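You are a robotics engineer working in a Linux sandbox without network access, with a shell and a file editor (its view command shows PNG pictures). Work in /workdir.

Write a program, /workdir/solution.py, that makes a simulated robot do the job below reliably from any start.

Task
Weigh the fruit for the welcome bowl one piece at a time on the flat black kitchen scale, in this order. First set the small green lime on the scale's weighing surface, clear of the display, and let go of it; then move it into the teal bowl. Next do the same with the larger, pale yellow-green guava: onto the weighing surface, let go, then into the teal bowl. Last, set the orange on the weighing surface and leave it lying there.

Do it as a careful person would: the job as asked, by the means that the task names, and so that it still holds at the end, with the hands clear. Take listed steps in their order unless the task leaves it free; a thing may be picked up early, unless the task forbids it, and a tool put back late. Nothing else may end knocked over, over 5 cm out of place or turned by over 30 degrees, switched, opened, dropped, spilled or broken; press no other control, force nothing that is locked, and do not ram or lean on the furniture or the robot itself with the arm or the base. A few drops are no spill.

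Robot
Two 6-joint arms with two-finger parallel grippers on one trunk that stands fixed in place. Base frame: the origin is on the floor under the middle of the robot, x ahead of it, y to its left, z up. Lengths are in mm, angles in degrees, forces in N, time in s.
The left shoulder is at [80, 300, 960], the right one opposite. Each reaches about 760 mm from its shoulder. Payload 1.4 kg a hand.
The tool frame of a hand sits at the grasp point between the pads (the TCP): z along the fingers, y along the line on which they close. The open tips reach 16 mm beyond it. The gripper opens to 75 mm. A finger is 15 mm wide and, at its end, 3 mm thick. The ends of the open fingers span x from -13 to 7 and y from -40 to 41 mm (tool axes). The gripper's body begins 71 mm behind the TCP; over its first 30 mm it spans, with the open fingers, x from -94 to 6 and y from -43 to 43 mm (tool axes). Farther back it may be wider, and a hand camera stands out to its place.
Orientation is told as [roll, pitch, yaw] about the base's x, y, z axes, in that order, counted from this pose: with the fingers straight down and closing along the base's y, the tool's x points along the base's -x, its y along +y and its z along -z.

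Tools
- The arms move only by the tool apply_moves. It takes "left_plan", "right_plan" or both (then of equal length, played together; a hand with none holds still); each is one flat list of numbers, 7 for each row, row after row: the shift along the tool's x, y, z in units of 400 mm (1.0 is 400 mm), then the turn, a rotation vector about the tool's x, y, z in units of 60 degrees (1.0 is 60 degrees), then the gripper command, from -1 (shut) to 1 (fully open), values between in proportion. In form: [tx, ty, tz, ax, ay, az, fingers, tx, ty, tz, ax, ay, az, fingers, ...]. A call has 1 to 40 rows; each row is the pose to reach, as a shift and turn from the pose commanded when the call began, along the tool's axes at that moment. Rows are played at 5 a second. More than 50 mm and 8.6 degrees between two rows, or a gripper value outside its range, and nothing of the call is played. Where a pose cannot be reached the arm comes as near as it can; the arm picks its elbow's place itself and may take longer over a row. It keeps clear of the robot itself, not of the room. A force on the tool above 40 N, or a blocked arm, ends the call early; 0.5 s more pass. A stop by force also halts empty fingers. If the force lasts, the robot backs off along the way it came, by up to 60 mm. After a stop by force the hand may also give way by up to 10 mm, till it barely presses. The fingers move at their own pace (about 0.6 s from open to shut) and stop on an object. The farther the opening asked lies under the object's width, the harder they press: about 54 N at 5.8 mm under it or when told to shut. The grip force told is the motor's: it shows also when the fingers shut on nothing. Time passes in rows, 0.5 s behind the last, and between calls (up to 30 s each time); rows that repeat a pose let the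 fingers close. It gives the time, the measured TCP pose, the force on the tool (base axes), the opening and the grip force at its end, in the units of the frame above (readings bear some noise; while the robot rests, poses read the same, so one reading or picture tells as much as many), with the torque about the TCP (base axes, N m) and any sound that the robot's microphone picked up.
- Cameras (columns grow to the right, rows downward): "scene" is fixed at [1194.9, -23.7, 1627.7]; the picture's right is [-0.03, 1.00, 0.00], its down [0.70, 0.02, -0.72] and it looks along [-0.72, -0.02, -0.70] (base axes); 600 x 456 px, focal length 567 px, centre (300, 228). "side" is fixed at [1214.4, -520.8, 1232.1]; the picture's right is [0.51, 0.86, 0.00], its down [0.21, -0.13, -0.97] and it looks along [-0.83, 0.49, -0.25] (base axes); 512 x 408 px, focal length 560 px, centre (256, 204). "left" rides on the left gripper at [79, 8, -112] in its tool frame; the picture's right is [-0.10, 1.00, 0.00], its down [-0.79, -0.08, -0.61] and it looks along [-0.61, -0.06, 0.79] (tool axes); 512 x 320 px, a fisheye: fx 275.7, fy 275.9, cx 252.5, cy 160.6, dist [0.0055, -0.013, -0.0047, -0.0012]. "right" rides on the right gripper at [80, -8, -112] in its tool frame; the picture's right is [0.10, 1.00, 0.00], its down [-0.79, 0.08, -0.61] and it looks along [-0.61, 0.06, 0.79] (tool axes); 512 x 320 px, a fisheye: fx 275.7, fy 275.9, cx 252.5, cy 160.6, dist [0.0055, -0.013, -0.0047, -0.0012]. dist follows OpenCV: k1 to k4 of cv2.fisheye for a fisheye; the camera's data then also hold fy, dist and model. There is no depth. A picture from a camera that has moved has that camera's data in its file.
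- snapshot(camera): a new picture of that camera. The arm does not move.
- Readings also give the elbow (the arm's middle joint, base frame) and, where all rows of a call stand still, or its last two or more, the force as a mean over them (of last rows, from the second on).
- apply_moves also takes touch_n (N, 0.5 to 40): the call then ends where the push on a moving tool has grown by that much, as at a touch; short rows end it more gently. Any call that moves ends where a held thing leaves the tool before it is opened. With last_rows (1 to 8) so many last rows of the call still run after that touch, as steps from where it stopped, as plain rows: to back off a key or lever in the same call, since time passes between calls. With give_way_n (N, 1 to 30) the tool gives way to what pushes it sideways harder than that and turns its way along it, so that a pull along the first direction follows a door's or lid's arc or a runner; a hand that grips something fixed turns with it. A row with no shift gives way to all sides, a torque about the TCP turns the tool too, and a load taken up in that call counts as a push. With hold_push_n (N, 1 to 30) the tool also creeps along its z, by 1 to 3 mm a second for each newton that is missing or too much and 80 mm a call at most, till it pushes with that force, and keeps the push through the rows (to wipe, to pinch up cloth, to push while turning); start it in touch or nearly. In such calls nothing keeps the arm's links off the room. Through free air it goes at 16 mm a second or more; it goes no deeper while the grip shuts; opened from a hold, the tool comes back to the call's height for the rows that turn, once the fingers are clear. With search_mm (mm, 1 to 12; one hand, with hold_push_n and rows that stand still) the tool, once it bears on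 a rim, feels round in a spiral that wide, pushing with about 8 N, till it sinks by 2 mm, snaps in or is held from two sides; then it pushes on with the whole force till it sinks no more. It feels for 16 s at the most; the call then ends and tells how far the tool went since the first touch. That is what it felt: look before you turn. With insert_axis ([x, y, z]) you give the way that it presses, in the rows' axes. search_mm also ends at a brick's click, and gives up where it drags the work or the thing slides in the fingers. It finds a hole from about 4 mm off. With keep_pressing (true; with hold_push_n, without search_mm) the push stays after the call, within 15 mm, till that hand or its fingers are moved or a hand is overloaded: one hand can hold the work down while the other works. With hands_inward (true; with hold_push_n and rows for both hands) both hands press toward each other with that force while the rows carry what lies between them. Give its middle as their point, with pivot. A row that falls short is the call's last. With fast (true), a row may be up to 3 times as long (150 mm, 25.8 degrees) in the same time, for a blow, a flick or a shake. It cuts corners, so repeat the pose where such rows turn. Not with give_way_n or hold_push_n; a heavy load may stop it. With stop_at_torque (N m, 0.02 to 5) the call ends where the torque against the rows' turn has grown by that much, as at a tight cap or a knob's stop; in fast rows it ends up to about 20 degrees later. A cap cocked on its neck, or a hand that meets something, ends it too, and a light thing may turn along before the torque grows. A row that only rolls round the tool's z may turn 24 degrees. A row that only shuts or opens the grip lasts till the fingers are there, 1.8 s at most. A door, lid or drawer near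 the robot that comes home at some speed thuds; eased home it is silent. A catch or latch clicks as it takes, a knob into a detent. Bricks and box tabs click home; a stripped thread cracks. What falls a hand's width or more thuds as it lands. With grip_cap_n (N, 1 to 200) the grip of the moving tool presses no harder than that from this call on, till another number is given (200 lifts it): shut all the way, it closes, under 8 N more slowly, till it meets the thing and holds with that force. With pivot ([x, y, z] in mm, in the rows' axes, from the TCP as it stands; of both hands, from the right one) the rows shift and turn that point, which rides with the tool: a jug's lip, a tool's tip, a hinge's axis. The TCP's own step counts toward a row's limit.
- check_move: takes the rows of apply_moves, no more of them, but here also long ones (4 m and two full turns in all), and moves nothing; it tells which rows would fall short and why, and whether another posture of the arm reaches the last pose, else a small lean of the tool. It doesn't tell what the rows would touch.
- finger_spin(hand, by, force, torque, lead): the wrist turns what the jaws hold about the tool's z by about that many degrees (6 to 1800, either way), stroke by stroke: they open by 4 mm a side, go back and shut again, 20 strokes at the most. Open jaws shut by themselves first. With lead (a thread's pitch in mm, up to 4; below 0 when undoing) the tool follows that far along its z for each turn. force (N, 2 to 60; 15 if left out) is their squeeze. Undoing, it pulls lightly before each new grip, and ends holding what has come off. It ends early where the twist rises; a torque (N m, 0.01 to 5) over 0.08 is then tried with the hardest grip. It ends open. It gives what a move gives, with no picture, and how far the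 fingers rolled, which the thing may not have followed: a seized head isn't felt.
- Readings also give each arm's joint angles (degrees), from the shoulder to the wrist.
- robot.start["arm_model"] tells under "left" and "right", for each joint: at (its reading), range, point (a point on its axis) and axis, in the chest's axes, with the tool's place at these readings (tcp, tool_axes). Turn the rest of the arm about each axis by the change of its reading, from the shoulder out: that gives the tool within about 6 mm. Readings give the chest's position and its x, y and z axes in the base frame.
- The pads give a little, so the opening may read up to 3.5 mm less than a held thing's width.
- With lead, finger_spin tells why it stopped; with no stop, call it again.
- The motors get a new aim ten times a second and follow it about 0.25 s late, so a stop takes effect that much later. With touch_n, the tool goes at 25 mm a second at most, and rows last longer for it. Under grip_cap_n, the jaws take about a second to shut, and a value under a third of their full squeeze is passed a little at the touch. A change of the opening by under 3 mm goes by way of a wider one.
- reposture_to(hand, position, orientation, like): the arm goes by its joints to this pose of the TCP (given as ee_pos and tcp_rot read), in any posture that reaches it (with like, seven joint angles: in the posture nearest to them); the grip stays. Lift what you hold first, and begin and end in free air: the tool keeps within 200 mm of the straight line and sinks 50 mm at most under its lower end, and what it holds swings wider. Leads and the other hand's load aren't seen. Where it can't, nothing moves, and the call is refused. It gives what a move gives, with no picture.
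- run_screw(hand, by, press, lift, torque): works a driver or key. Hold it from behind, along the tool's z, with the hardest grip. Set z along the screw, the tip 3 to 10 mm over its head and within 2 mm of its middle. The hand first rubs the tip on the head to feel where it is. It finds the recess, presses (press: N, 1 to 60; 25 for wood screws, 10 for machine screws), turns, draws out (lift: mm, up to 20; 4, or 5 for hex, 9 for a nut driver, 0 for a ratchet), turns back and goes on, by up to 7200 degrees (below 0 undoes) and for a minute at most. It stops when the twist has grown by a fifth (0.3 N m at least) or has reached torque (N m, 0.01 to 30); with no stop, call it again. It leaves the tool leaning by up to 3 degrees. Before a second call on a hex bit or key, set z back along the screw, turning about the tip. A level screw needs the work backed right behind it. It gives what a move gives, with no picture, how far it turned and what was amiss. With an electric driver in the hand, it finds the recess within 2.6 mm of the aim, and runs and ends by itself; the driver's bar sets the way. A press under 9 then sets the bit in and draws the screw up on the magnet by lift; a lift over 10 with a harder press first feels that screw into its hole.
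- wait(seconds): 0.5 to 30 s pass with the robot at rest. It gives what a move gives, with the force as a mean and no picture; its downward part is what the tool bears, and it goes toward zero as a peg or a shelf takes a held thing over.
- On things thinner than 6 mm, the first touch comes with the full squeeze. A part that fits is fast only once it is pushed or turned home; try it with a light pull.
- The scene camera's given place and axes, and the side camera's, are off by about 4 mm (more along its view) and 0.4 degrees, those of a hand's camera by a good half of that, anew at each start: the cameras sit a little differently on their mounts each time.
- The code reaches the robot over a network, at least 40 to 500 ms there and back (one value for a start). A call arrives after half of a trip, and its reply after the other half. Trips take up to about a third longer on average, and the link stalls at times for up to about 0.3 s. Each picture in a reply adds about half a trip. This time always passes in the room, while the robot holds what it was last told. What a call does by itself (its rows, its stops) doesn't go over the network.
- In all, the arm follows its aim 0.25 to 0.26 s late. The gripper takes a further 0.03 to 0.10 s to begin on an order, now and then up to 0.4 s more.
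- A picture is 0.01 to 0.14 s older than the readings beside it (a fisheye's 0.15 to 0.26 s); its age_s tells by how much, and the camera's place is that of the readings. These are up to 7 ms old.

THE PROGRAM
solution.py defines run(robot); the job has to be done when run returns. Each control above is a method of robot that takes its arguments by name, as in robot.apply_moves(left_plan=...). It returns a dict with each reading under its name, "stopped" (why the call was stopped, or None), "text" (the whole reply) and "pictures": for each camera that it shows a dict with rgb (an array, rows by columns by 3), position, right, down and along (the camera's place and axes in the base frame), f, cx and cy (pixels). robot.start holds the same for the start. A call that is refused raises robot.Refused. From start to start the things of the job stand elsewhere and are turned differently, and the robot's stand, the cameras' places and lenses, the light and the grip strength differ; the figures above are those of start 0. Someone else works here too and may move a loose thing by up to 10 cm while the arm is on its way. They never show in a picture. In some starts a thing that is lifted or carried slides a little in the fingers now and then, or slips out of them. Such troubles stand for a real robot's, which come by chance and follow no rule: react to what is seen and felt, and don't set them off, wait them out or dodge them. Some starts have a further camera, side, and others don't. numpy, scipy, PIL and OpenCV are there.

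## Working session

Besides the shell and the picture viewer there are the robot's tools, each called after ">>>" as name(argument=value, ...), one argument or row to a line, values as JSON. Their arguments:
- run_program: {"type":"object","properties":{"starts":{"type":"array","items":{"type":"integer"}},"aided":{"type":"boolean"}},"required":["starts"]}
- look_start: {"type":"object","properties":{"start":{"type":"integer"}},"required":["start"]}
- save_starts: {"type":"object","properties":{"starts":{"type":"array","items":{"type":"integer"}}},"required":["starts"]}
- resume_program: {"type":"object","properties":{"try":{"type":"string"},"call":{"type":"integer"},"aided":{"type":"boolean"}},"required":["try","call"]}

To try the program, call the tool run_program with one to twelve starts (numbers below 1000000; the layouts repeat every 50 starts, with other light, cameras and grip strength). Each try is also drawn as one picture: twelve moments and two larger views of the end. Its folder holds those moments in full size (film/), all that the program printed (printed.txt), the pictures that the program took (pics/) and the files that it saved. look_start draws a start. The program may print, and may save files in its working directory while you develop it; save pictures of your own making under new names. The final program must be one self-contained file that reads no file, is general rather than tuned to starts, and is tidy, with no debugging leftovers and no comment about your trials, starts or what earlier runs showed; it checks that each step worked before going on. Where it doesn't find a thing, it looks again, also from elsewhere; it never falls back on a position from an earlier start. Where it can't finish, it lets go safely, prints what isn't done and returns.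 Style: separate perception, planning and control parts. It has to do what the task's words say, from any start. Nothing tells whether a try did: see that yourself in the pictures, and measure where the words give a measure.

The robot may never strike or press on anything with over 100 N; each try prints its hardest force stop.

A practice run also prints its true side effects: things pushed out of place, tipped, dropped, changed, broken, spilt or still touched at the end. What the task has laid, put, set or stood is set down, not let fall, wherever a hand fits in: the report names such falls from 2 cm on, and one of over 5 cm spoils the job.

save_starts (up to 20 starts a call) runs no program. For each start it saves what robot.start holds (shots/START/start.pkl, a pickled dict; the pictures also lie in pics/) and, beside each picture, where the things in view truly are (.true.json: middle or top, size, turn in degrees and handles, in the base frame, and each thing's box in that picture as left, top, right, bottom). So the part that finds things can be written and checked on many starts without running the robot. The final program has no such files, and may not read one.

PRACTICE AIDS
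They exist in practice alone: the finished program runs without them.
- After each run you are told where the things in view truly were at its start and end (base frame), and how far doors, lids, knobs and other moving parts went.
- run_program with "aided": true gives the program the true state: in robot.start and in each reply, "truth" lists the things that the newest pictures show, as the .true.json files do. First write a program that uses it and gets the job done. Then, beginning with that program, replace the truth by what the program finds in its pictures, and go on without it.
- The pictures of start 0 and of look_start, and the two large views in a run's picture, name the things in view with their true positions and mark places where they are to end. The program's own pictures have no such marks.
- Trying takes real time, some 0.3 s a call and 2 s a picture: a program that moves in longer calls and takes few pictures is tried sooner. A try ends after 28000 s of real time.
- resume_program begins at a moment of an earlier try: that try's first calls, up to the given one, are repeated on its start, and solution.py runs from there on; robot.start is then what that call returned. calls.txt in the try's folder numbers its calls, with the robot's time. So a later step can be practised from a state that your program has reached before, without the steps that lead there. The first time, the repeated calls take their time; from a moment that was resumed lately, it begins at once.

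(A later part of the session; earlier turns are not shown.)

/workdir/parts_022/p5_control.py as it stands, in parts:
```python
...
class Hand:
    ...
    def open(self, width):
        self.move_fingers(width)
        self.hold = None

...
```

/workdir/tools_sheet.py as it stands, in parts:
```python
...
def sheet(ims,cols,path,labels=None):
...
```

>>> run_program(
  starts=[35,36,37,38,39,40,41,42,43,44],
  aided=false,
)

```text
start 35: the program ran to its end; ended at 233 s after 134 calls; force stops 0; side effects: none; picture: runs/024_start35/film.png
truly, at the start (base frame, mm): lime middle [541.0, 205.0, 893.0], turned 158.0 degrees; kitchen scale pan top [469.0, -38.0, 893.0], turned 180.0 degrees; welcome fruit bowl middle [697.0, -33.0, 906.0], turned 8.0 degrees; guava middle [754.0, -281.0, 904.0], turned 57.0 degrees; orange middle [525.0, -248.0, 909.0], turned 45.0 degrees; kitchen scale tare button middle [414.0, 66.0, 894.0], slid to -0.0 (shut 0.0, open 2.0); kitchen scale middle [469.0, -20.0, 884.0], turned 180.0 degrees; body lotion bottle middle [620.0, 180.0, 930.0], turned 75.0 degrees; gift basket middle [669.0, 400.0, 897.0], turned 94.0 degrees; coffee bag middle [589.0, 610.0, 937.0], turned 75.0 degrees; rose wine bottle middle [648.0, -522.0, 1036.0], turned 122.0 degrees
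truly, at the end (base frame, mm): lime middle [714.0, -37.0, 904.0], turned 97.0 degrees; kitchen scale pan top [469.0, -38.0, 893.0], turned -180.0 degrees; welcome fruit bowl middle [696.0, -33.0, 906.0], turned 7.0 degrees; guava middle [668.0, -40.0, 910.0], turned 50.0 degrees; orange middle [473.0, -38.0, 927.0], turned 76.0 degrees; kitchen scale tare button middle [414.0, 66.0, 894.0], slid to -0.0 (shut 0.0, open 2.0); kitchen scale middle [469.0, -20.0, 884.0], turned -180.0 degrees; body lotion bottle middle [620.0, 180.0, 930.0], turned 75.0 degrees; gift basket middle [669.0, 400.0, 897.0], turned 94.0 degrees; rose wine bottle middle [648.0, -522.0, 1036.0], turned 122.0 degrees; coffee bag middle [589.0, 610.0, 937.0], turned 75.0 degrees
truly, parts that move: kitchen scale tare button slides from 0 (shut) to 2 (open) mm: -0 at the start, -0 to -0 on the way, -0 at the end; bowl drawer slides from 0 (shut) to 425 (open) mm: 0 at the start, 0 to 0 on the way, 0 at the end; gadget top drawer slides from 0 (shut) to 425 (open) mm: 0 at the start, 0 to 0 on the way, 0 at the end; bottle drawer slides from 0 (shut) to 425 (open) mm: 0 at the start, 0 to 0 on the way, 0 at the end
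Done: the lime and the guava are weighed and in the bowl, and the orange lies on the scale.

start 36: the program ran to its end; ended at 255 s after 121 calls; force stops 0; side effects: none; picture: runs/024_start36/film.png
truly, at the start (base frame, mm): lime middle [457.0, 219.0, 893.0], turned 142.0 degrees; kitchen scale pan top [549.0, 12.0, 893.0], turned 180.0 degrees; welcome fruit bowl middle [749.0, 30.0, 906.0], turned -10.0 degrees; guava middle [677.0, -273.0, 904.0], turned -119.0 degrees; orange middle [478.0, -234.0, 909.0], turned 50.0 degrees; kitchen scale tare button middle [494.0, 116.0, 894.0], slid to -0.0 (shut 0.0, open 2.0); body lotion bottle middle [620.0, 230.0, 930.0], turned 75.0 degrees; kitchen scale middle [549.0, 30.0, 884.0], turned 180.0 degrees; rose wine bottle middle [648.0, -472.0, 1036.0], turned 122.0 degrees
truly, at the end (base frame, mm): lime middle [791.0, 21.0, 902.0], turned 60.0 degrees; kitchen scale pan top [549.0, 12.0, 893.0], turned -180.0 degrees; welcome fruit bowl middle [749.0, 30.0, 906.0], turned -10.0 degrees; guava middle [742.0, -10.0, 909.0], turned 128.0 degrees; orange middle [552.0, 16.0, 927.0], turned 77.0 degrees; kitchen scale tare button middle [494.0, 116.0, 894.0], slid to -0.0 (shut 0.0, open 2.0); body lotion bottle middle [620.0, 230.0, 930.0], turned 75.0 degrees; kitchen scale middle [549.0, 30.0, 884.0], turned -180.0 degrees; rose wine bottle middle [648.0, -472.0, 1036.0], turned 122.0 degrees
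truly, parts that move: kitchen scale tare button slides from 0 (shut) to 2 (open) mm: -0 at the start, -0 to -0 on the way, -0 at the end; gadget top drawer slides from 0 (shut) to 425 (open) mm: 0 at the start, 0 to 0 on the way, 0 at the end; bowl drawer slides from 0 (shut) to 425 (open) mm: 0 at the start, 0 to 0 on the way, 0 at the end; bottle drawer slides from 0 (shut) to 425 (open) mm: 0 at the start, 0 to 0 on the way, 0 at the end
Done: the lime and the guava are weighed and in the bowl, and the orange lies on the scale.

start 37: the program ran to its end; ended at 226 s after 122 calls; force stops 0; side effects: none; picture: runs/024_start37/film.png
truly, at the start (base frame, mm): lime middle [521.0, 183.0, 893.0], turned 136.0 degrees; kitchen scale pan top [500.0, -11.0, 893.0], turned 180.0 degrees; welcome fruit bowl middle [720.0, 38.0, 906.0], turned 97.0 degrees; guava middle [613.0, -257.0, 904.0], turned -39.0 degrees; orange middle [484.0, -177.0, 909.0], turned -40.0 degrees; kitchen scale tare button middle [445.0, 93.0, 894.0], slid to -0.0 (shut 0.0, open 2.0); body lotion bottle middle [620.0, 230.0, 930.0], turned 75.0 degrees; kitchen scale middle [500.0, 7.0, 884.0], turned 180.0 degrees; rose wine bottle middle [648.0, -472.0, 1036.0], turned 122.0 degrees; gift basket middle [700.0, 427.0, 897.0], turned 94.0 degrees
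truly, at the end (base frame, mm): lime middle [756.0, 20.0, 902.0], turned 87.0 degrees; kitchen scale pan top [500.0, -11.0, 893.0], turned -180.0 degrees; welcome fruit bowl middle [720.0, 38.0, 906.0], turned 96.0 degrees; guava middle [702.0, 40.0, 908.0], turned 32.0 degrees; orange middle [503.0, -8.0, 927.0], turned -23.0 degrees; kitchen scale tare button middle [445.0, 93.0, 894.0], slid to -0.0 (shut 0.0, open 2.0); body lotion bottle middle [620.0, 230.0, 930.0], turned 75.0 degrees; kitchen scale middle [500.0, 7.0, 884.0], turned -180.0 degrees; rose wine bottle middle [648.0, -472.0, 1036.0], turned 122.0 degrees; gift basket middle [700.0, 427.0, 897.0], turned 94.0 degrees
truly, parts that move: kitchen scale tare button slides from 0 (shut) to 2 (open) mm: -0 at the start, -0 to -0 on the way, -0 at the end; gadget top drawer slides from 0 (shut) to 425 (open) mm: 0 at the start, 0 to 0 on the way, 0 at the end; bowl drawer slides from 0 (shut) to 425 (open) mm: 0 at the start, 0 to 0 on the way, 0 at the end
Done: the lime and the guava are weighed and in the bowl, and the orange lies on the scale.

start 38: the program ran to its end; ended at 244 s after 122 calls; force stops 0; side effects: lime was let fall 3 cm into its place; picture: runs/024_start38/film.png
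truly, at the start (base frame, mm): lime middle [516.0, 310.0, 893.0], turned 83.0 degrees; kitchen scale pan top [500.0, 2.0, 893.0], turned 180.0 degrees; welcome fruit bowl middle [712.0, 27.0, 906.0], turned -177.0 degrees; guava middle [614.0, -182.0, 904.0], turned 21.0 degrees; orange middle [495.0, -149.0, 909.0], turned -96.0 degrees; kitchen scale tare button middle [445.0, 106.0, 894.0], slid to -0.0 (shut 0.0, open 2.0); body lotion bottle middle [620.0, 180.0, 930.0], turned 75.0 degrees; kitchen scale middle [500.0, 20.0, 884.0], turned 180.0 degrees; gift basket middle [700.0, 440.0, 897.0], turned 94.0 degrees; rose wine bottle middle [648.0, -522.0, 1036.0], turned 122.0 degrees
truly, at the end (base frame, mm): lime middle [754.0, 25.0, 902.0], turned 82.0 degrees; kitchen scale pan top [500.0, 2.0, 893.0], turned -180.0 degrees; welcome fruit bowl middle [712.0, 27.0, 906.0], turned -176.0 degrees; guava middle [708.0, 41.0, 910.0], turned 87.0 degrees; orange middle [503.0, 4.0, 927.0], turned -83.0 degrees; kitchen scale tare button middle [445.0, 106.0, 894.0], slid to -0.0 (shut 0.0, open 2.0); body lotion bottle middle [620.0, 180.0, 930.0], turned 75.0 degrees; kitchen scale middle [500.0, 20.0, 884.0], turned -180.0 degrees; rose wine bottle middle [648.0, -522.0, 1036.0], turned 122.0 degrees; gift basket middle [700.0, 440.0, 897.0], turned 94.0 degrees
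truly, parts that move: kitchen scale tare button slides from 0 (shut) to 2 (open) mm: -0 at the start, -0 to -0 on the way, -0 at the end; bowl drawer slides from 0 (shut) to 425 (open) mm: 0 at the start, 0 to 0 on the way, 0 at the end; gadget top drawer slides from 0 (shut) to 425 (open) mm: 0 at the start, 0 to 0 on the way, 0 at the end
Done: the lime and the guava are weighed and in the bowl, and the orange lies on the scale.

start 39: the program ran to its end; ended at 248 s after 130 calls; force stops 0; side effects: none; picture: runs/024_start39/film.png
truly, at the start (base frame, mm): lime middle [538.0, 238.0, 893.0], turned -146.0 degrees; kitchen scale pan top [477.0, -38.0, 893.0], turned 180.0 degrees; welcome fruit bowl middle [743.0, -67.0, 906.0], turned -107.0 degrees; guava middle [622.0, -334.0, 904.0], turned 46.0 degrees; orange middle [491.0, -330.0, 909.0], turned -160.0 degrees; kitchen scale tare button middle [422.0, 66.0, 894.0], slid to -0.0 (shut 0.0, open 2.0); kitchen scale middle [477.0, -20.0, 884.0], turned 180.0 degrees; body lotion bottle middle [620.0, 180.0, 930.0], turned 75.0 degrees; gift basket middle [677.0, 400.0, 897.0], turned 94.0 degrees; rose wine bottle middle [648.0, -522.0, 1036.0], turned 122.0 degrees; coffee bag middle [597.0, 610.0, 937.0], turned 75.0 degrees
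truly, at the end (base frame, mm): lime middle [784.0, -35.0, 906.0], turned 134.0 degrees; kitchen scale pan top [477.0, -38.0, 893.0], turned -180.0 degrees; welcome fruit bowl middle [743.0, -67.0, 906.0], turned -107.0 degrees; guava middle [746.0, -68.0, 909.0], turned 144.0 degrees; orange middle [480.0, -36.0, 927.0], turned -121.0 degrees; kitchen scale tare button middle [422.0, 66.0, 894.0], slid to -0.0 (shut 0.0, open 2.0); kitchen scale middle [477.0, -20.0, 884.0], turned -180.0 degrees; body lotion bottle middle [620.0, 180.0, 930.0], turned 75.0 degrees; gift basket middle [677.0, 400.0, 897.0], turned 94.0 degrees; rose wine bottle middle [648.0, -522.0, 1036.0], turned 122.0 degrees; coffee bag middle [597.0, 610.0, 937.0], turned 75.0 degrees
truly, parts that move: kitchen scale tare button slides from 0 (shut) to 2 (open) mm: -0 at the start, -0 to -0 on the way, -0 at the end; bowl drawer slides from 0 (shut) to 425 (open) mm: 0 at the start, 0 to 0 on the way, 0 at the end; gadget top drawer slides from 0 (shut) to 425 (open) mm: 0 at the start, 0 to 0 on the way, 0 at the end; bottle drawer slides from 0 (shut) to 425 (open) mm: 0 at the start, 0 to 0 on the way, 0 at the end
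Done: the lime and the guava are weighed and in the bowl, and the orange lies on the scale.

start 40: the program ran to its end; ended at 228 s after 115 calls; force stops 0; side effects: none; picture: runs/024_start40/film.png
truly, at the start (base frame, mm): lime middle [538.0, 66.0, 893.0], turned -42.0 degrees; kitchen scale pan top [500.0, -139.0, 893.0], turned 180.0 degrees; welcome fruit bowl middle [700.0, -121.0, 906.0], turned -10.0 degrees; guava middle [633.0, -309.0, 904.0], turned -170.0 degrees; orange middle [464.0, -315.0, 909.0], turned 57.0 degrees; kitchen scale middle [500.0, -121.0, 884.0], turned 180.0 degrees; kitchen scale tare button middle [445.0, -35.0, 894.0], slid to -0.0 (shut 0.0, open 2.0); body lotion bottle middle [620.0, 130.0, 930.0], turned 75.0 degrees; coffee bag middle [620.0, 509.0, 937.0], turned 75.0 degrees; gift basket middle [700.0, 299.0, 897.0], turned 94.0 degrees
truly, at the end (base frame, mm): lime middle [713.0, -126.0, 899.0], turned -80.0 degrees; kitchen scale pan top [500.0, -139.0, 893.0], turned -180.0 degrees; welcome fruit bowl middle [700.0, -121.0, 906.0], turned -10.0 degrees; guava middle [663.0, -111.0, 910.0], turned -168.0 degrees; orange middle [505.0, -135.0, 927.0], turned 77.0 degrees; kitchen scale middle [500.0, -121.0, 884.0], turned -180.0 degrees; kitchen scale tare button middle [445.0, -35.0, 894.0], slid to -0.0 (shut 0.0, open 2.0); body lotion bottle middle [620.0, 130.0, 930.0], turned 75.0 degrees; coffee bag middle [620.0, 509.0, 937.0], turned 75.0 degrees; gift basket middle [700.0, 299.0, 897.0], turned 94.0 degrees; rose wine bottle middle [648.0, -572.0, 1036.0], turned 122.0 degrees
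truly, parts that move: kitchen scale tare button slides from 0 (shut) to 2 (open) mm: -0 at the start, -0 to -0 on the way, -0 at the end; gadget top drawer slides from 0 (shut) to 425 (open) mm: 0 at the start, 0 to 0 on the way, 0 at the end; bottle drawer slides from 0 (shut) to 425 (open) mm: 0 at the start, 0 to 0 on the way, 0 at the end
Done: the lime and the guava are weighed and in the bowl, and the orange lies on the scale.

start 41: the program ran to its end; ended at 224 s after 120 calls; force stops 0; side effects: none; picture: runs/024_start41/film.png
truly, at the start (base frame, mm): lime middle [453.0, 250.0, 893.0], turned 2.0 degrees; kitchen scale pan top [500.0, -7.0, 893.0], turned 180.0 degrees; welcome fruit bowl middle [743.0, 33.0, 906.0], turned -88.0 degrees; guava middle [645.0, -270.0, 904.0], turned -165.0 degrees; orange middle [644.0, -153.0, 909.0], turned 9.0 degrees; kitchen scale tare button middle [445.0, 97.0, 894.0], slid to -0.0 (shut 0.0, open 2.0); body lotion bottle middle [620.0, 180.0, 930.0], turned 75.0 degrees; kitchen scale middle [500.0, 11.0, 884.0], turned 180.0 degrees; gift basket middle [700.0, 431.0, 897.0], turned 94.0 degrees; rose wine bottle middle [648.0, -522.0, 1036.0], turned 122.0 degrees
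truly, at the end (base frame, mm): lime middle [752.0, 64.0, 902.0], turned 152.0 degrees; kitchen scale pan top [500.0, -7.0, 893.0], turned -180.0 degrees; welcome fruit bowl middle [743.0, 33.0, 906.0], turned -88.0 degrees; guava middle [738.0, -7.0, 910.0], turned -174.0 degrees; orange middle [503.0, -5.0, 927.0], turned 27.0 degrees; kitchen scale tare button middle [445.0, 97.0, 894.0], slid to -0.0 (shut 0.0, open 2.0); body lotion bottle middle [620.0, 180.0, 930.0], turned 75.0 degrees; kitchen scale middle [500.0, 11.0, 884.0], turned -180.0 degrees; rose wine bottle middle [648.0, -522.0, 1036.0], turned 122.0 degrees; gift basket middle [700.0, 431.0, 897.0], turned 94.0 degrees
truly, parts that move: kitchen scale tare button slides from 0 (shut) to 2 (open) mm: -0 at the start, -0 to -0 on the way, -0 at the end; bowl drawer slides from 0 (shut) to 425 (open) mm: 0 at the start, 0 to 0 on the way, 0 at the end; gadget top drawer slides from 0 (shut) to 425 (open) mm: 0 at the start, 0 to 0 on the way, 0 at the end
Done: the lime and the guava are weighed and in the bowl, and the orange lies on the scale.

start 42: the program ran to its end; ended at 229 s after 122 calls; force stops 0; side effects: none; picture: runs/024_start42/film.png
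truly, at the start (base frame, mm): lime middle [442.0, 231.0, 893.0], turned 15.0 degrees; kitchen scale pan top [472.0, -38.0, 893.0], turned 180.0 degrees; welcome fruit bowl middle [715.0, -20.0, 906.0], turned 31.0 degrees; guava middle [557.0, -211.0, 904.0], turned -90.0 degrees; orange middle [572.0, -316.0, 909.0], turned -103.0 degrees; kitchen scale tare button middle [417.0, 66.0, 894.0], slid to -0.0 (shut 0.0, open 2.0); kitchen scale middle [472.0, -20.0, 884.0], turned 180.0 degrees; body lotion bottle middle [620.0, 180.0, 930.0], turned 75.0 degrees; gift basket middle [672.0, 400.0, 897.0], turned 94.0 degrees; rose wine bottle middle [648.0, -522.0, 1036.0], turned 122.0 degrees; coffee bag middle [592.0, 610.0, 937.0], turned 75.0 degrees
truly, at the end (base frame, mm): lime middle [756.0, -25.0, 900.0], turned -176.0 degrees; kitchen scale pan top [472.0, -38.0, 893.0], turned -180.0 degrees; welcome fruit bowl middle [715.0, -20.0, 906.0], turned 31.0 degrees; guava middle [698.0, -28.0, 908.0], turned -81.0 degrees; orange middle [477.0, -33.0, 927.0], turned -71.0 degrees; kitchen scale tare button middle [417.0, 66.0, 894.0], slid to -0.0 (shut 0.0, open 2.0); kitchen scale middle [472.0, -20.0, 884.0], turned -180.0 degrees; body lotion bottle middle [620.0, 180.0, 930.0], turned 75.0 degrees; gift basket middle [672.0, 400.0, 897.0], turned 94.0 degrees; rose wine bottle middle [648.0, -522.0, 1036.0], turned 122.0 degrees; coffee bag middle [592.0, 610.0, 937.0], turned 75.0 degrees
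truly, parts that move: kitchen scale tare button slides from 0 (shut) to 2 (open) mm: -0 at the start, -0 to -0 on the way, -0 at the end; bowl drawer slides from 0 (shut) to 425 (open) mm: 0 at the start, 0 to 0 on the way, 0 at the end; gadget top drawer slides from 0 (shut) to 425 (open) mm: 0 at the start, 0 to 0 on the way, 0 at the end; bottle drawer slides from 0 (shut) to 425 (open) mm: 0 at the start, 0 to 0 on the way, 0 at the end
Done: the lime and the guava are weighed and in the bowl, and the orange lies on the scale.

start 43: the program ran to its end; ended at 207 s after 120 calls; force stops 0; side effects: none; picture: runs/024_start43/film.png
truly, at the start (base frame, mm): lime middle [448.0, 165.0, 893.0], turned -128.0 degrees; kitchen scale pan top [546.0, -38.0, 893.0], turned 180.0 degrees; welcome fruit bowl middle [746.0, -20.0, 906.0], turned -10.0 degrees; guava middle [749.0, -233.0, 904.0], turned 122.0 degrees; orange middle [584.0, -288.0, 909.0], turned -134.0 degrees; kitchen scale tare button middle [491.0, 66.0, 894.0], slid to -0.0 (shut 0.0, open 2.0); body lotion bottle middle [620.0, 180.0, 930.0], turned 75.0 degrees; kitchen scale middle [546.0, -20.0, 884.0], turned 180.0 degrees; rose wine bottle middle [648.0, -522.0, 1036.0], turned 122.0 degrees
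truly, at the end (base frame, mm): lime middle [790.0, 3.0, 902.0], turned -131.0 degrees; kitchen scale pan top [546.0, -38.0, 893.0], turned -180.0 degrees; welcome fruit bowl middle [746.0, -20.0, 906.0], turned -10.0 degrees; guava middle [754.0, -28.0, 910.0], turned 90.0 degrees; orange middle [550.0, -37.0, 927.0], turned -110.0 degrees; kitchen scale tare button middle [491.0, 66.0, 894.0], slid to -0.0 (shut 0.0, open 2.0); body lotion bottle middle [620.0, 180.0, 930.0], turned 75.0 degrees; kitchen scale middle [546.0, -20.0, 884.0], turned -180.0 degrees; rose wine bottle middle [648.0, -522.0, 1036.0], turned 122.0 degrees
truly, parts that move: kitchen scale tare button slides from 0 (shut) to 2 (open) mm: -0 at the start, -0 to -0 on the way, -0 at the end; gadget top drawer slides from 0 (shut) to 425 (open) mm: 0 at the start, 0 to 0 on the way, 0 at the end; bowl drawer slides from 0 (shut) to 425 (open) mm: 0 at the start, 0 to 0 on the way, 0 at the end
Done: the lime and the guava are weighed and in the bowl, and the orange lies on the scale.

start 44: the program ran to its end; ended at 212 s after 121 calls; force stops 0; side effects: none; picture: runs/024_start44/film.png
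truly, at the start (base frame, mm): lime middle [458.0, 110.0, 893.0], turned -114.0 degrees; kitchen scale pan top [500.0, -128.0, 893.0], turned 180.0 degrees; welcome fruit bowl middle [742.0, -92.0, 906.0], turned -167.0 degrees; guava middle [751.0, -281.0, 904.0], turned -135.0 degrees; orange middle [492.0, -350.0, 909.0], turned 17.0 degrees; kitchen scale middle [500.0, -110.0, 884.0], turned 180.0 degrees; kitchen scale tare button middle [445.0, -24.0, 894.0], slid to -0.0 (shut 0.0, open 2.0); body lotion bottle middle [620.0, 130.0, 930.0], turned 75.0 degrees; coffee bag middle [620.0, 520.0, 937.0], turned 75.0 degrees; gift basket middle [700.0, 310.0, 897.0], turned 94.0 degrees; bowl drawer middle [665.0, 412.0, 640.0], slid to 0.0 (shut 0.0, open 425.0)
truly, at the end (base frame, mm): lime middle [747.0, -133.0, 902.0], turned -80.0 degrees; kitchen scale pan top [500.0, -128.0, 893.0], turned -180.0 degrees; welcome fruit bowl middle [742.0, -92.0, 906.0], turned -167.0 degrees; guava middle [770.0, -62.0, 910.0], turned 26.0 degrees; orange middle [502.0, -127.0, 927.0], turned 49.0 degrees; kitchen scale middle [500.0, -110.0, 884.0], turned -180.0 degrees; kitchen scale tare button middle [445.0, -24.0, 894.0], slid to -0.0 (shut 0.0, open 2.0); body lotion bottle middle [620.0, 130.0, 930.0], turned 75.0 degrees; coffee bag middle [620.0, 520.0, 937.0], turned 75.0 degrees; gift basket middle [700.0, 310.0, 897.0], turned 94.0 degrees; rose wine bottle middle [648.0, -572.0, 1036.0], turned 122.0 degrees
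truly, parts that move: kitchen scale tare button slides from 0 (shut) to 2 (open) mm: -0 at the start, -0 to -0 on the way, -0 at the end; bowl drawer slides from 0 (shut) to 425 (open) mm: 0 at the start, 0 to 0 on the way, 0 at the end; gadget top drawer slides from 0 (shut) to 425 (open) mm: 0 at the start, 0 to 0 on the way, 0 at the end; bottle drawer slides from 0 (shut) to 425 (open) mm: 0 at the start, 0 to 0 on the way, 0 at the end
Done: the lime and the guava are weighed and in the bowl, and the orange lies on the scale.
```

View /workdir/runs/024_start35/film.png

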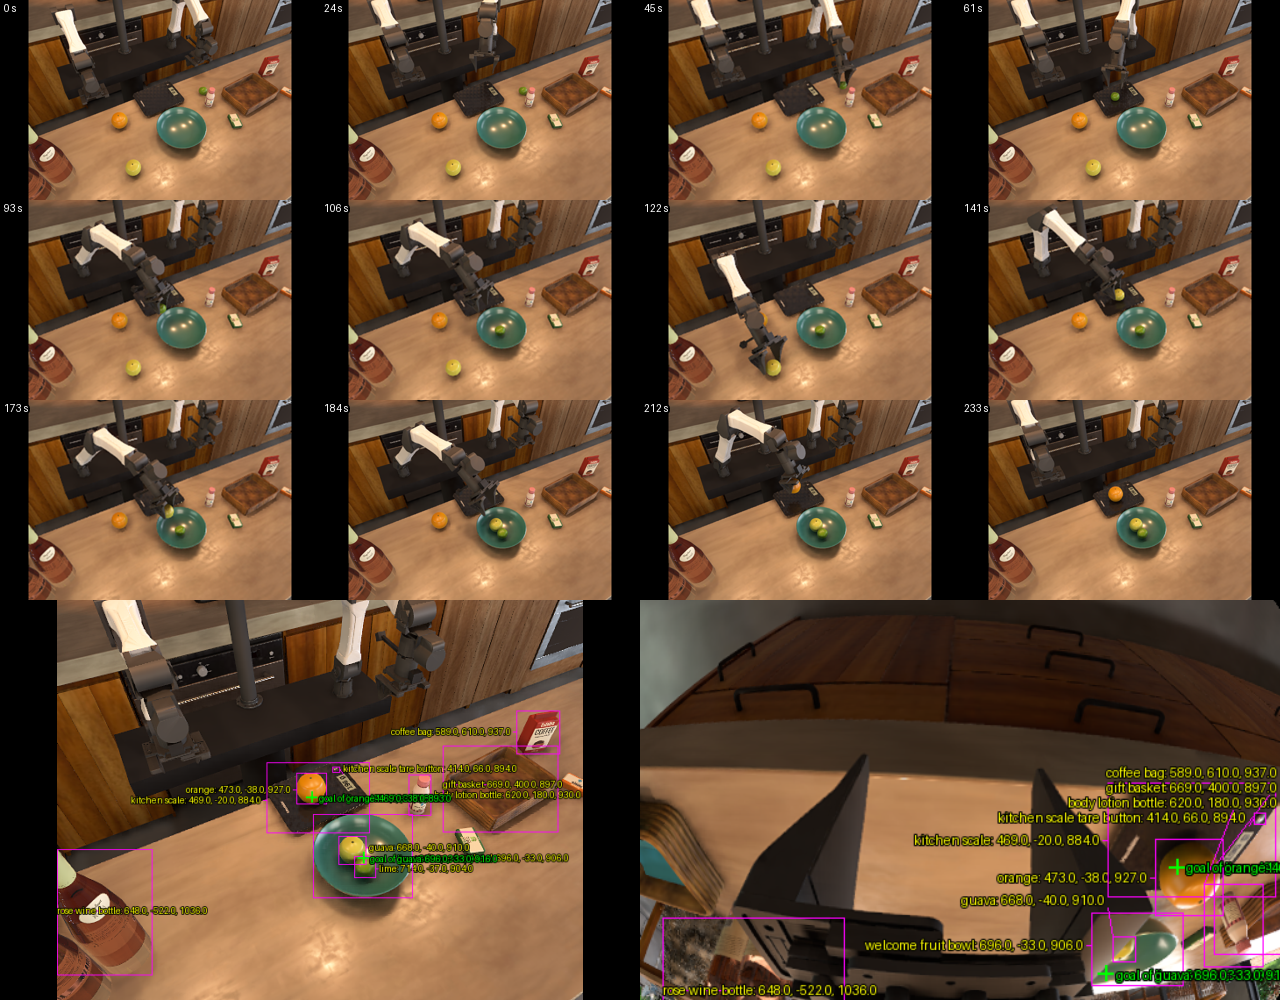

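```bash
cd /workdir && ls runs/024_start35 runs/024_start35/pics | head -90 && cut -c1-200 runs/024_start35/calls.txt | sed -n 1,60p; cat tools_sheet.py
```

```text
runs/024_start35:
calls.txt
film
film.png
pics
printed.txt
solution.py

runs/024_start35/pics:
000_left.json
000_left.png
000_right.json
000_right.png
000_scene.json
000_scene.png
000_side.json
000_side.png
007_right.json
007_right.png
010_right.json
010_right.png
014_left.json
014_left.png
016_left.json
016_left.png
017_scene.json
017_scene.png
018_side.json
018_side.png
021_left.json
021_left.png
023_left.json
023_left.png
031_scene.json
031_scene.png
032_left.json
032_left.png
039_left.json
039_left.png
042_left.json
042_left.png
043_scene.json
043_scene.png
047_right.json
047_right.png
052_right.json
052_right.png
060_scene.json
060_scene.png
061_right.json
061_right.png
071_scene.json
071_scene.png
072_scene.json
072_scene.png
074_right.json
074_right.png
079_right.json
079_right.png
088_scene.json
088_scene.png
089_right.json
089_right.png
097_right.json
097_right.png
100_right.json
100_right.png
101_scene.json
101_scene.png
103_right.json
103_right.png
106_right.json
106_right.png
113_scene.json
113_scene.png
114_right.json
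114_right.png
121_scene.json
121_scene.png
122_scene.json
122_scene.png
124_right.json
124_right.png
128_right.json
128_right.png
131_right.json
131_right.png
134_right.json
134_right.png
136_right.json
1 1.8 s reposture_to
2 3.8 s apply_moves
3 4.6 s reposture_to
4 6.6 s apply_moves
5 9.2 s apply_moves
6 9.3 s snapshot
7 12.4 s apply_moves
8 12.4 s snapshot
9 16.5 s apply_moves
10 19.4 s apply_moves
11 19.4 s snapshot
12 23.0 s apply_moves
13 23.1 s snapshot
14 24.4 s snapshot
15 25.2 s snapshot
16 31.1 s apply_moves
17 31.2 s snapshot
18 35.8 s apply_moves
19 35.8 s snapshot
20 38.6 s apply_moves
21 41.6 s apply_moves
22 42.8 s apply_moves
23 44.5 s apply_moves
24 48.9 s apply_moves
25 49.0 s snapshot
26 49.4 s snapshot
27 51.6 s apply_moves
28 53.0 s apply_moves
29 54.4 s apply_moves
30 56.6 s apply_moves
31 58.2 s wait
32 58.2 s snapshot
33 60.6 s wait
34 60.7 s snapshot
35 61.4 s snapshot
36 71.0 s apply_moves
37 74.4 s apply_moves
38 74.5 s snapshot
39 77.0 s apply_moves
40 78.4 s apply_moves
41 79.6 s apply_moves
42 79.7 s snapshot
43 81.8 s apply_moves
44 85.4 s apply_moves
45 86.6 s apply_moves
46 88.4 s apply_moves
47 93.0 s apply_moves
48 93.1 s snapshot
49 93.5 s snapshot
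50 96.9 s apply_moves
51 98.1 s apply_moves
52 99.7 s apply_moves
53 101.1 s apply_moves
54 102.5 s apply_moves
55 104.9 s apply_moves
56 106.4 s wait
57 106.5 s snapshot
58 107.0 s snapshot
59 111.3 s apply_moves
60 111.4 s snapshot
import sys,pickle,numpy as np,cv2
def sheet(ims,cols,path,labels=None):
    h=max(i.shape[0] for i in ims); w=max(i.shape[1] for i in ims)
    rows=(len(ims)+cols-1)//cols
    S=np.zeros((rows*h,cols*w,3),np.uint8)
    for k,i in enumerate(ims):
        i=np.ascontiguousarray(i)
        if labels: cv2.putText(i,str(labels[k]),(4,18),0,0.6,(255,255,0),2)
        S[k//cols*h:k//cols*h+i.shape[0],k%cols*w:k%cols*w+i.shape[1]]=i
    cv2.imwrite(path,S[...,::-1])
if __name__=='__main__':
    cam=sys.argv[1]; ss=list(range(int(sys.argv[2]),int(sys.argv[3])))
    ims=[];lab=[]
    for s in ss:
        d=pickle.load(open(f'shots/{s}/start.pkl','rb'))
        if cam in d['pictures']: ims.append(d['pictures'][cam]['rgb'].copy());lab.append(s)
    sheet(ims,3,sys.argv[4],lab)
```

```bash
cd /workdir && cat > verify.py <<'E'
import sys,glob,json,numpy as np,cv2
from tools_sheet import sheet
ims=[]
for d in [d for p in sys.argv[1:] for d in sorted(glob.glob('runs/'+p+'*'))]:
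    calls=[l.split() for l in open(d+'/calls.txt')]
    pics=[f for f in sorted(glob.glob(d+'/pics/*.png')) if '/000_' not in f]
    snaps=[i for i,c in enumerate(calls) if c[3]=='snapshot'];assert len(snaps)==len(pics),(d,len(snaps),len(pics))
    P=dict(zip(snaps,pics));groups=[];cur=None
    for i,c in enumerate(calls):
        if c[3]=='wait' and cur is None: cur=[];groups.append(cur)
        elif c[3]=='snapshot' and cur is not None: cur.append((P[i],c[1]))
        elif c[3] not in('wait','snapshot'): cur=None
    sel=[]
    for g in groups:
        sc=[x for x in g if 'scene' in x[0]]
        if sc: sel.append(sc[-1])
    print(d,len(groups),[t for _,t in sel])
    row=[]
    for f,t in sel[:7]:
        im=cv2.imread(f)[...,::-1];j=json.load(open(f[:-3]+'json'))
        A=np.array([j[k] for k in('right','down','along')]);l=A@(np.array([590,-40,900.])-j['position']);u=(l[:2]/l[2]*j['f']+[j['cx'],j['cy']]).astype(int)
        c=cv2.resize(im[max(u[1]-110,0):u[1]+90,max(u[0]-110,0):u[0]+110].copy(),(220,200));cv2.putText(c,d.split('start')[1]+' '+t,(3,14),0,.5,(255,255,0),1);row.append(c)
    ims+=row+[np.zeros((200,220,3),np.uint8)]*(7-len(row))
for k in range(0,len(ims),35): sheet(ims[k:k+35],7,'view/ver%d.png'%(k//35))
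E
python3 verify.py 024
```

```text
runs/024_start35 6 ['61.4', '107.0', '149.8', '183.8', '232.4']
runs/024_start36 6 ['72.8', '112.4', '155.5', '197.6', '253.9']
runs/024_start37 6 ['59.7', '97.6', '138.0', '180.4', '224.4']
runs/024_start38 6 ['63.4', '102.7', '148.2', '189.1', '242.6']
runs/024_start39 6 ['67.2', '129.4', '168.3', '203.6', '247.2']
runs/024_start40 6 ['71.4', '109.8', '146.3', '183.4', '226.6']
runs/024_start41 6 ['60.1', '94.6', '133.6', '177.9', '223.7']
runs/024_start42 6 ['63.8', '105.8', '144.3', '183.8', '227.1']
runs/024_start43 6 ['57.0', '96.7', '130.3', '165.7', '206.4']
runs/024_start44 6 ['64.5', '98.0', '134.9', '170.4', '210.8']
```

View /workdir/view/ver0.png

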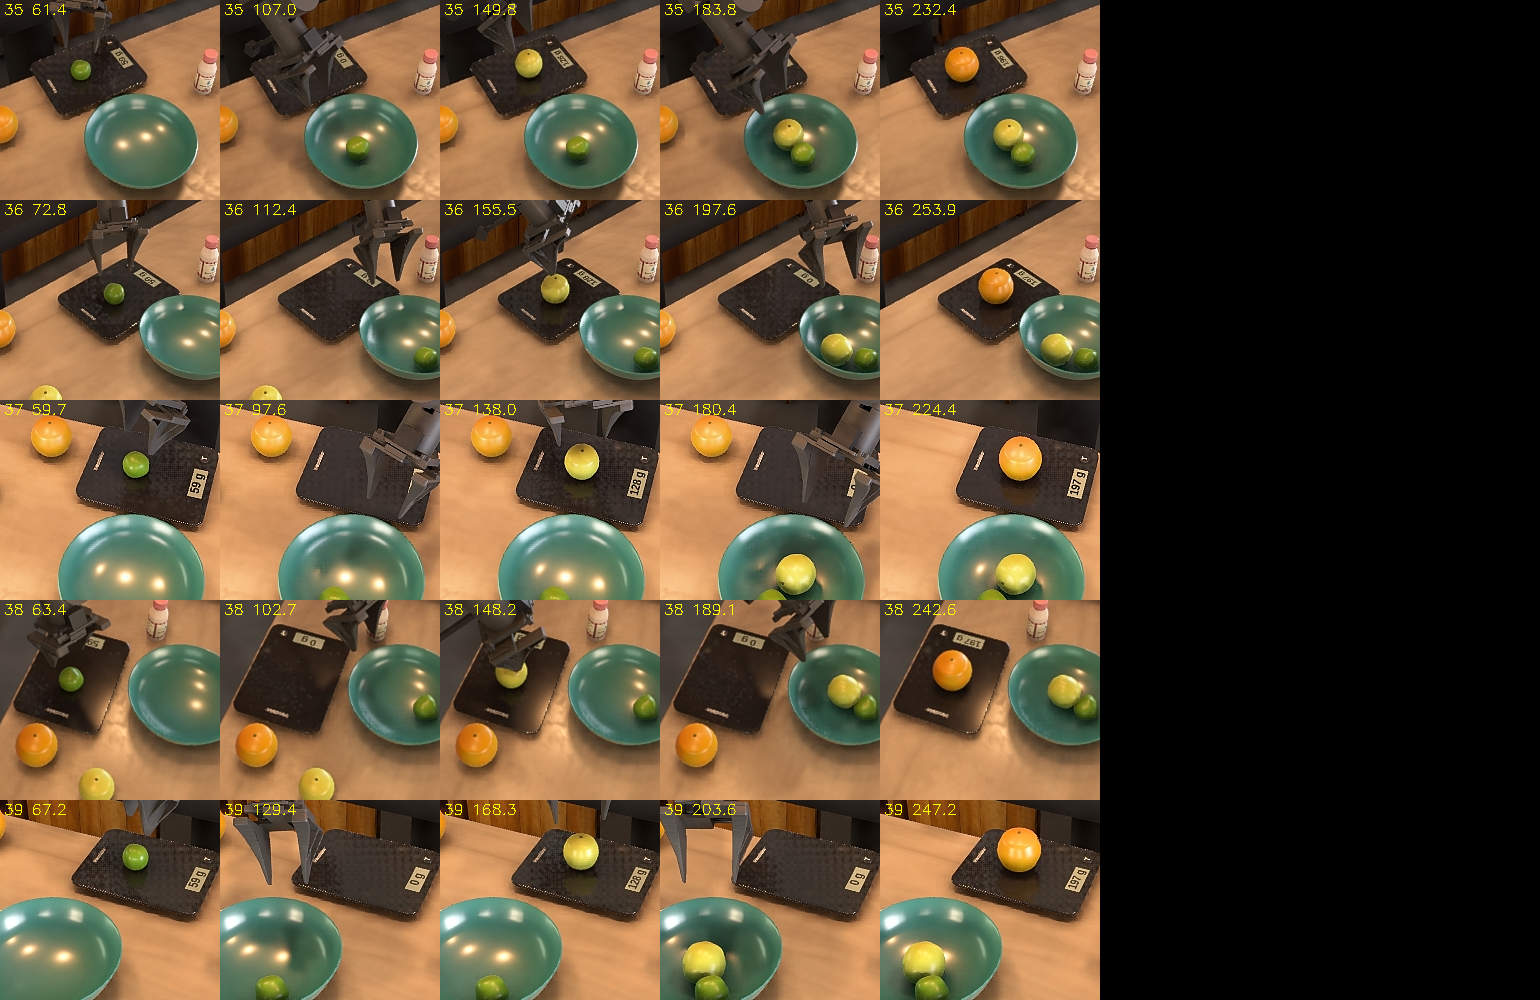

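View /workdir/view/ver1.png

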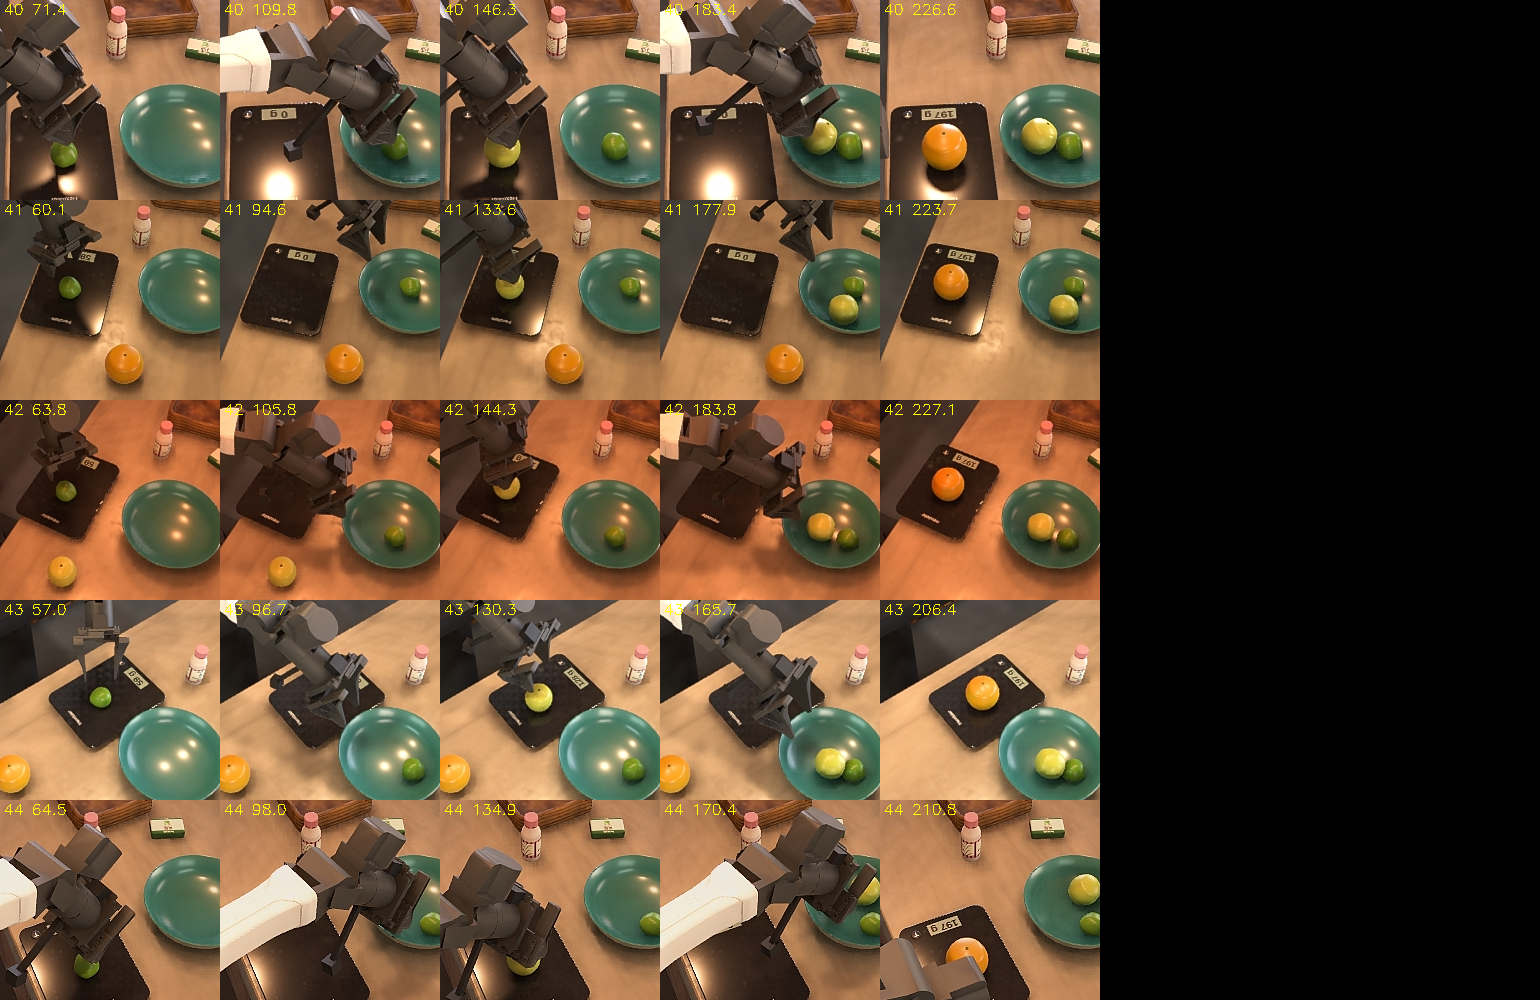

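```bash
cd /workdir && awk '$2>60 && $2<132' runs/024_start39/calls.txt | tr '\n' ';' | sed 's/ s / /g; s/apply_moves/mv/g; s/snapshot/snap/g'; echo; cat > pv.py <<'E'
import sys,glob,cv2
from tools_sheet import sheet
ims=[];lab=[]
for a in sys.argv[1:]:
    run,ts=a.split(':');d='runs/'+run;t0,t1=map(float,ts.split('-'))
    calls=[l.split() for l in open(d+'/calls.txt')]
    pics=[f for f in sorted(glob.glob(d+'/pics/*.png')) if '/000_' not in f]
    for c,f in zip([c for c in calls if c[3]=='snapshot'],pics):
        if t0<=float(c[1])<=t1:
            ims.append(cv2.resize(cv2.imread(f)[...,::-1],(400,280)));lab.append('%s #%s %ss %s'%(run.split('start')[1],c[0],c[1],f.split('_')[-1][:-4]))
sheet(ims,4,'view/a.png',lab)
E
python3 pv.py 024_start39:66-130 && cp view/a.png view/b.png && python3 pv.py 024_start40:69.5-71.2 024_start40:144-146.1 024_start44:62.5-64.3 024_start44:133-134.7
```

```text
30 62.0 mv;31 63.7 wait;32 63.9 snap;33 66.1 wait;34 66.2 snap;35 67.2 snap;36 75.9 mv;37 79.4 mv;38 79.6 snap;39 80.6 snap;40 83.7 mv;41 83.9 snap;42 86.0 mv;43 88.3 mv;44 88.4 snap;45 95.1 reposture_to;46 97.8 mv;47 98.0 snap;48 100.8 mv;49 101.0 snap;50 103.4 mv;51 104.6 mv;52 107.5 mv;53 109.3 mv;54 111.2 mv;55 116.6 mv;56 116.8 snap;57 117.5 snap;58 120.7 mv;59 122.4 mv;60 124.3 mv;61 126.8 mv;62 128.4 wait;63 128.6 snap;64 129.4 snap;
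```

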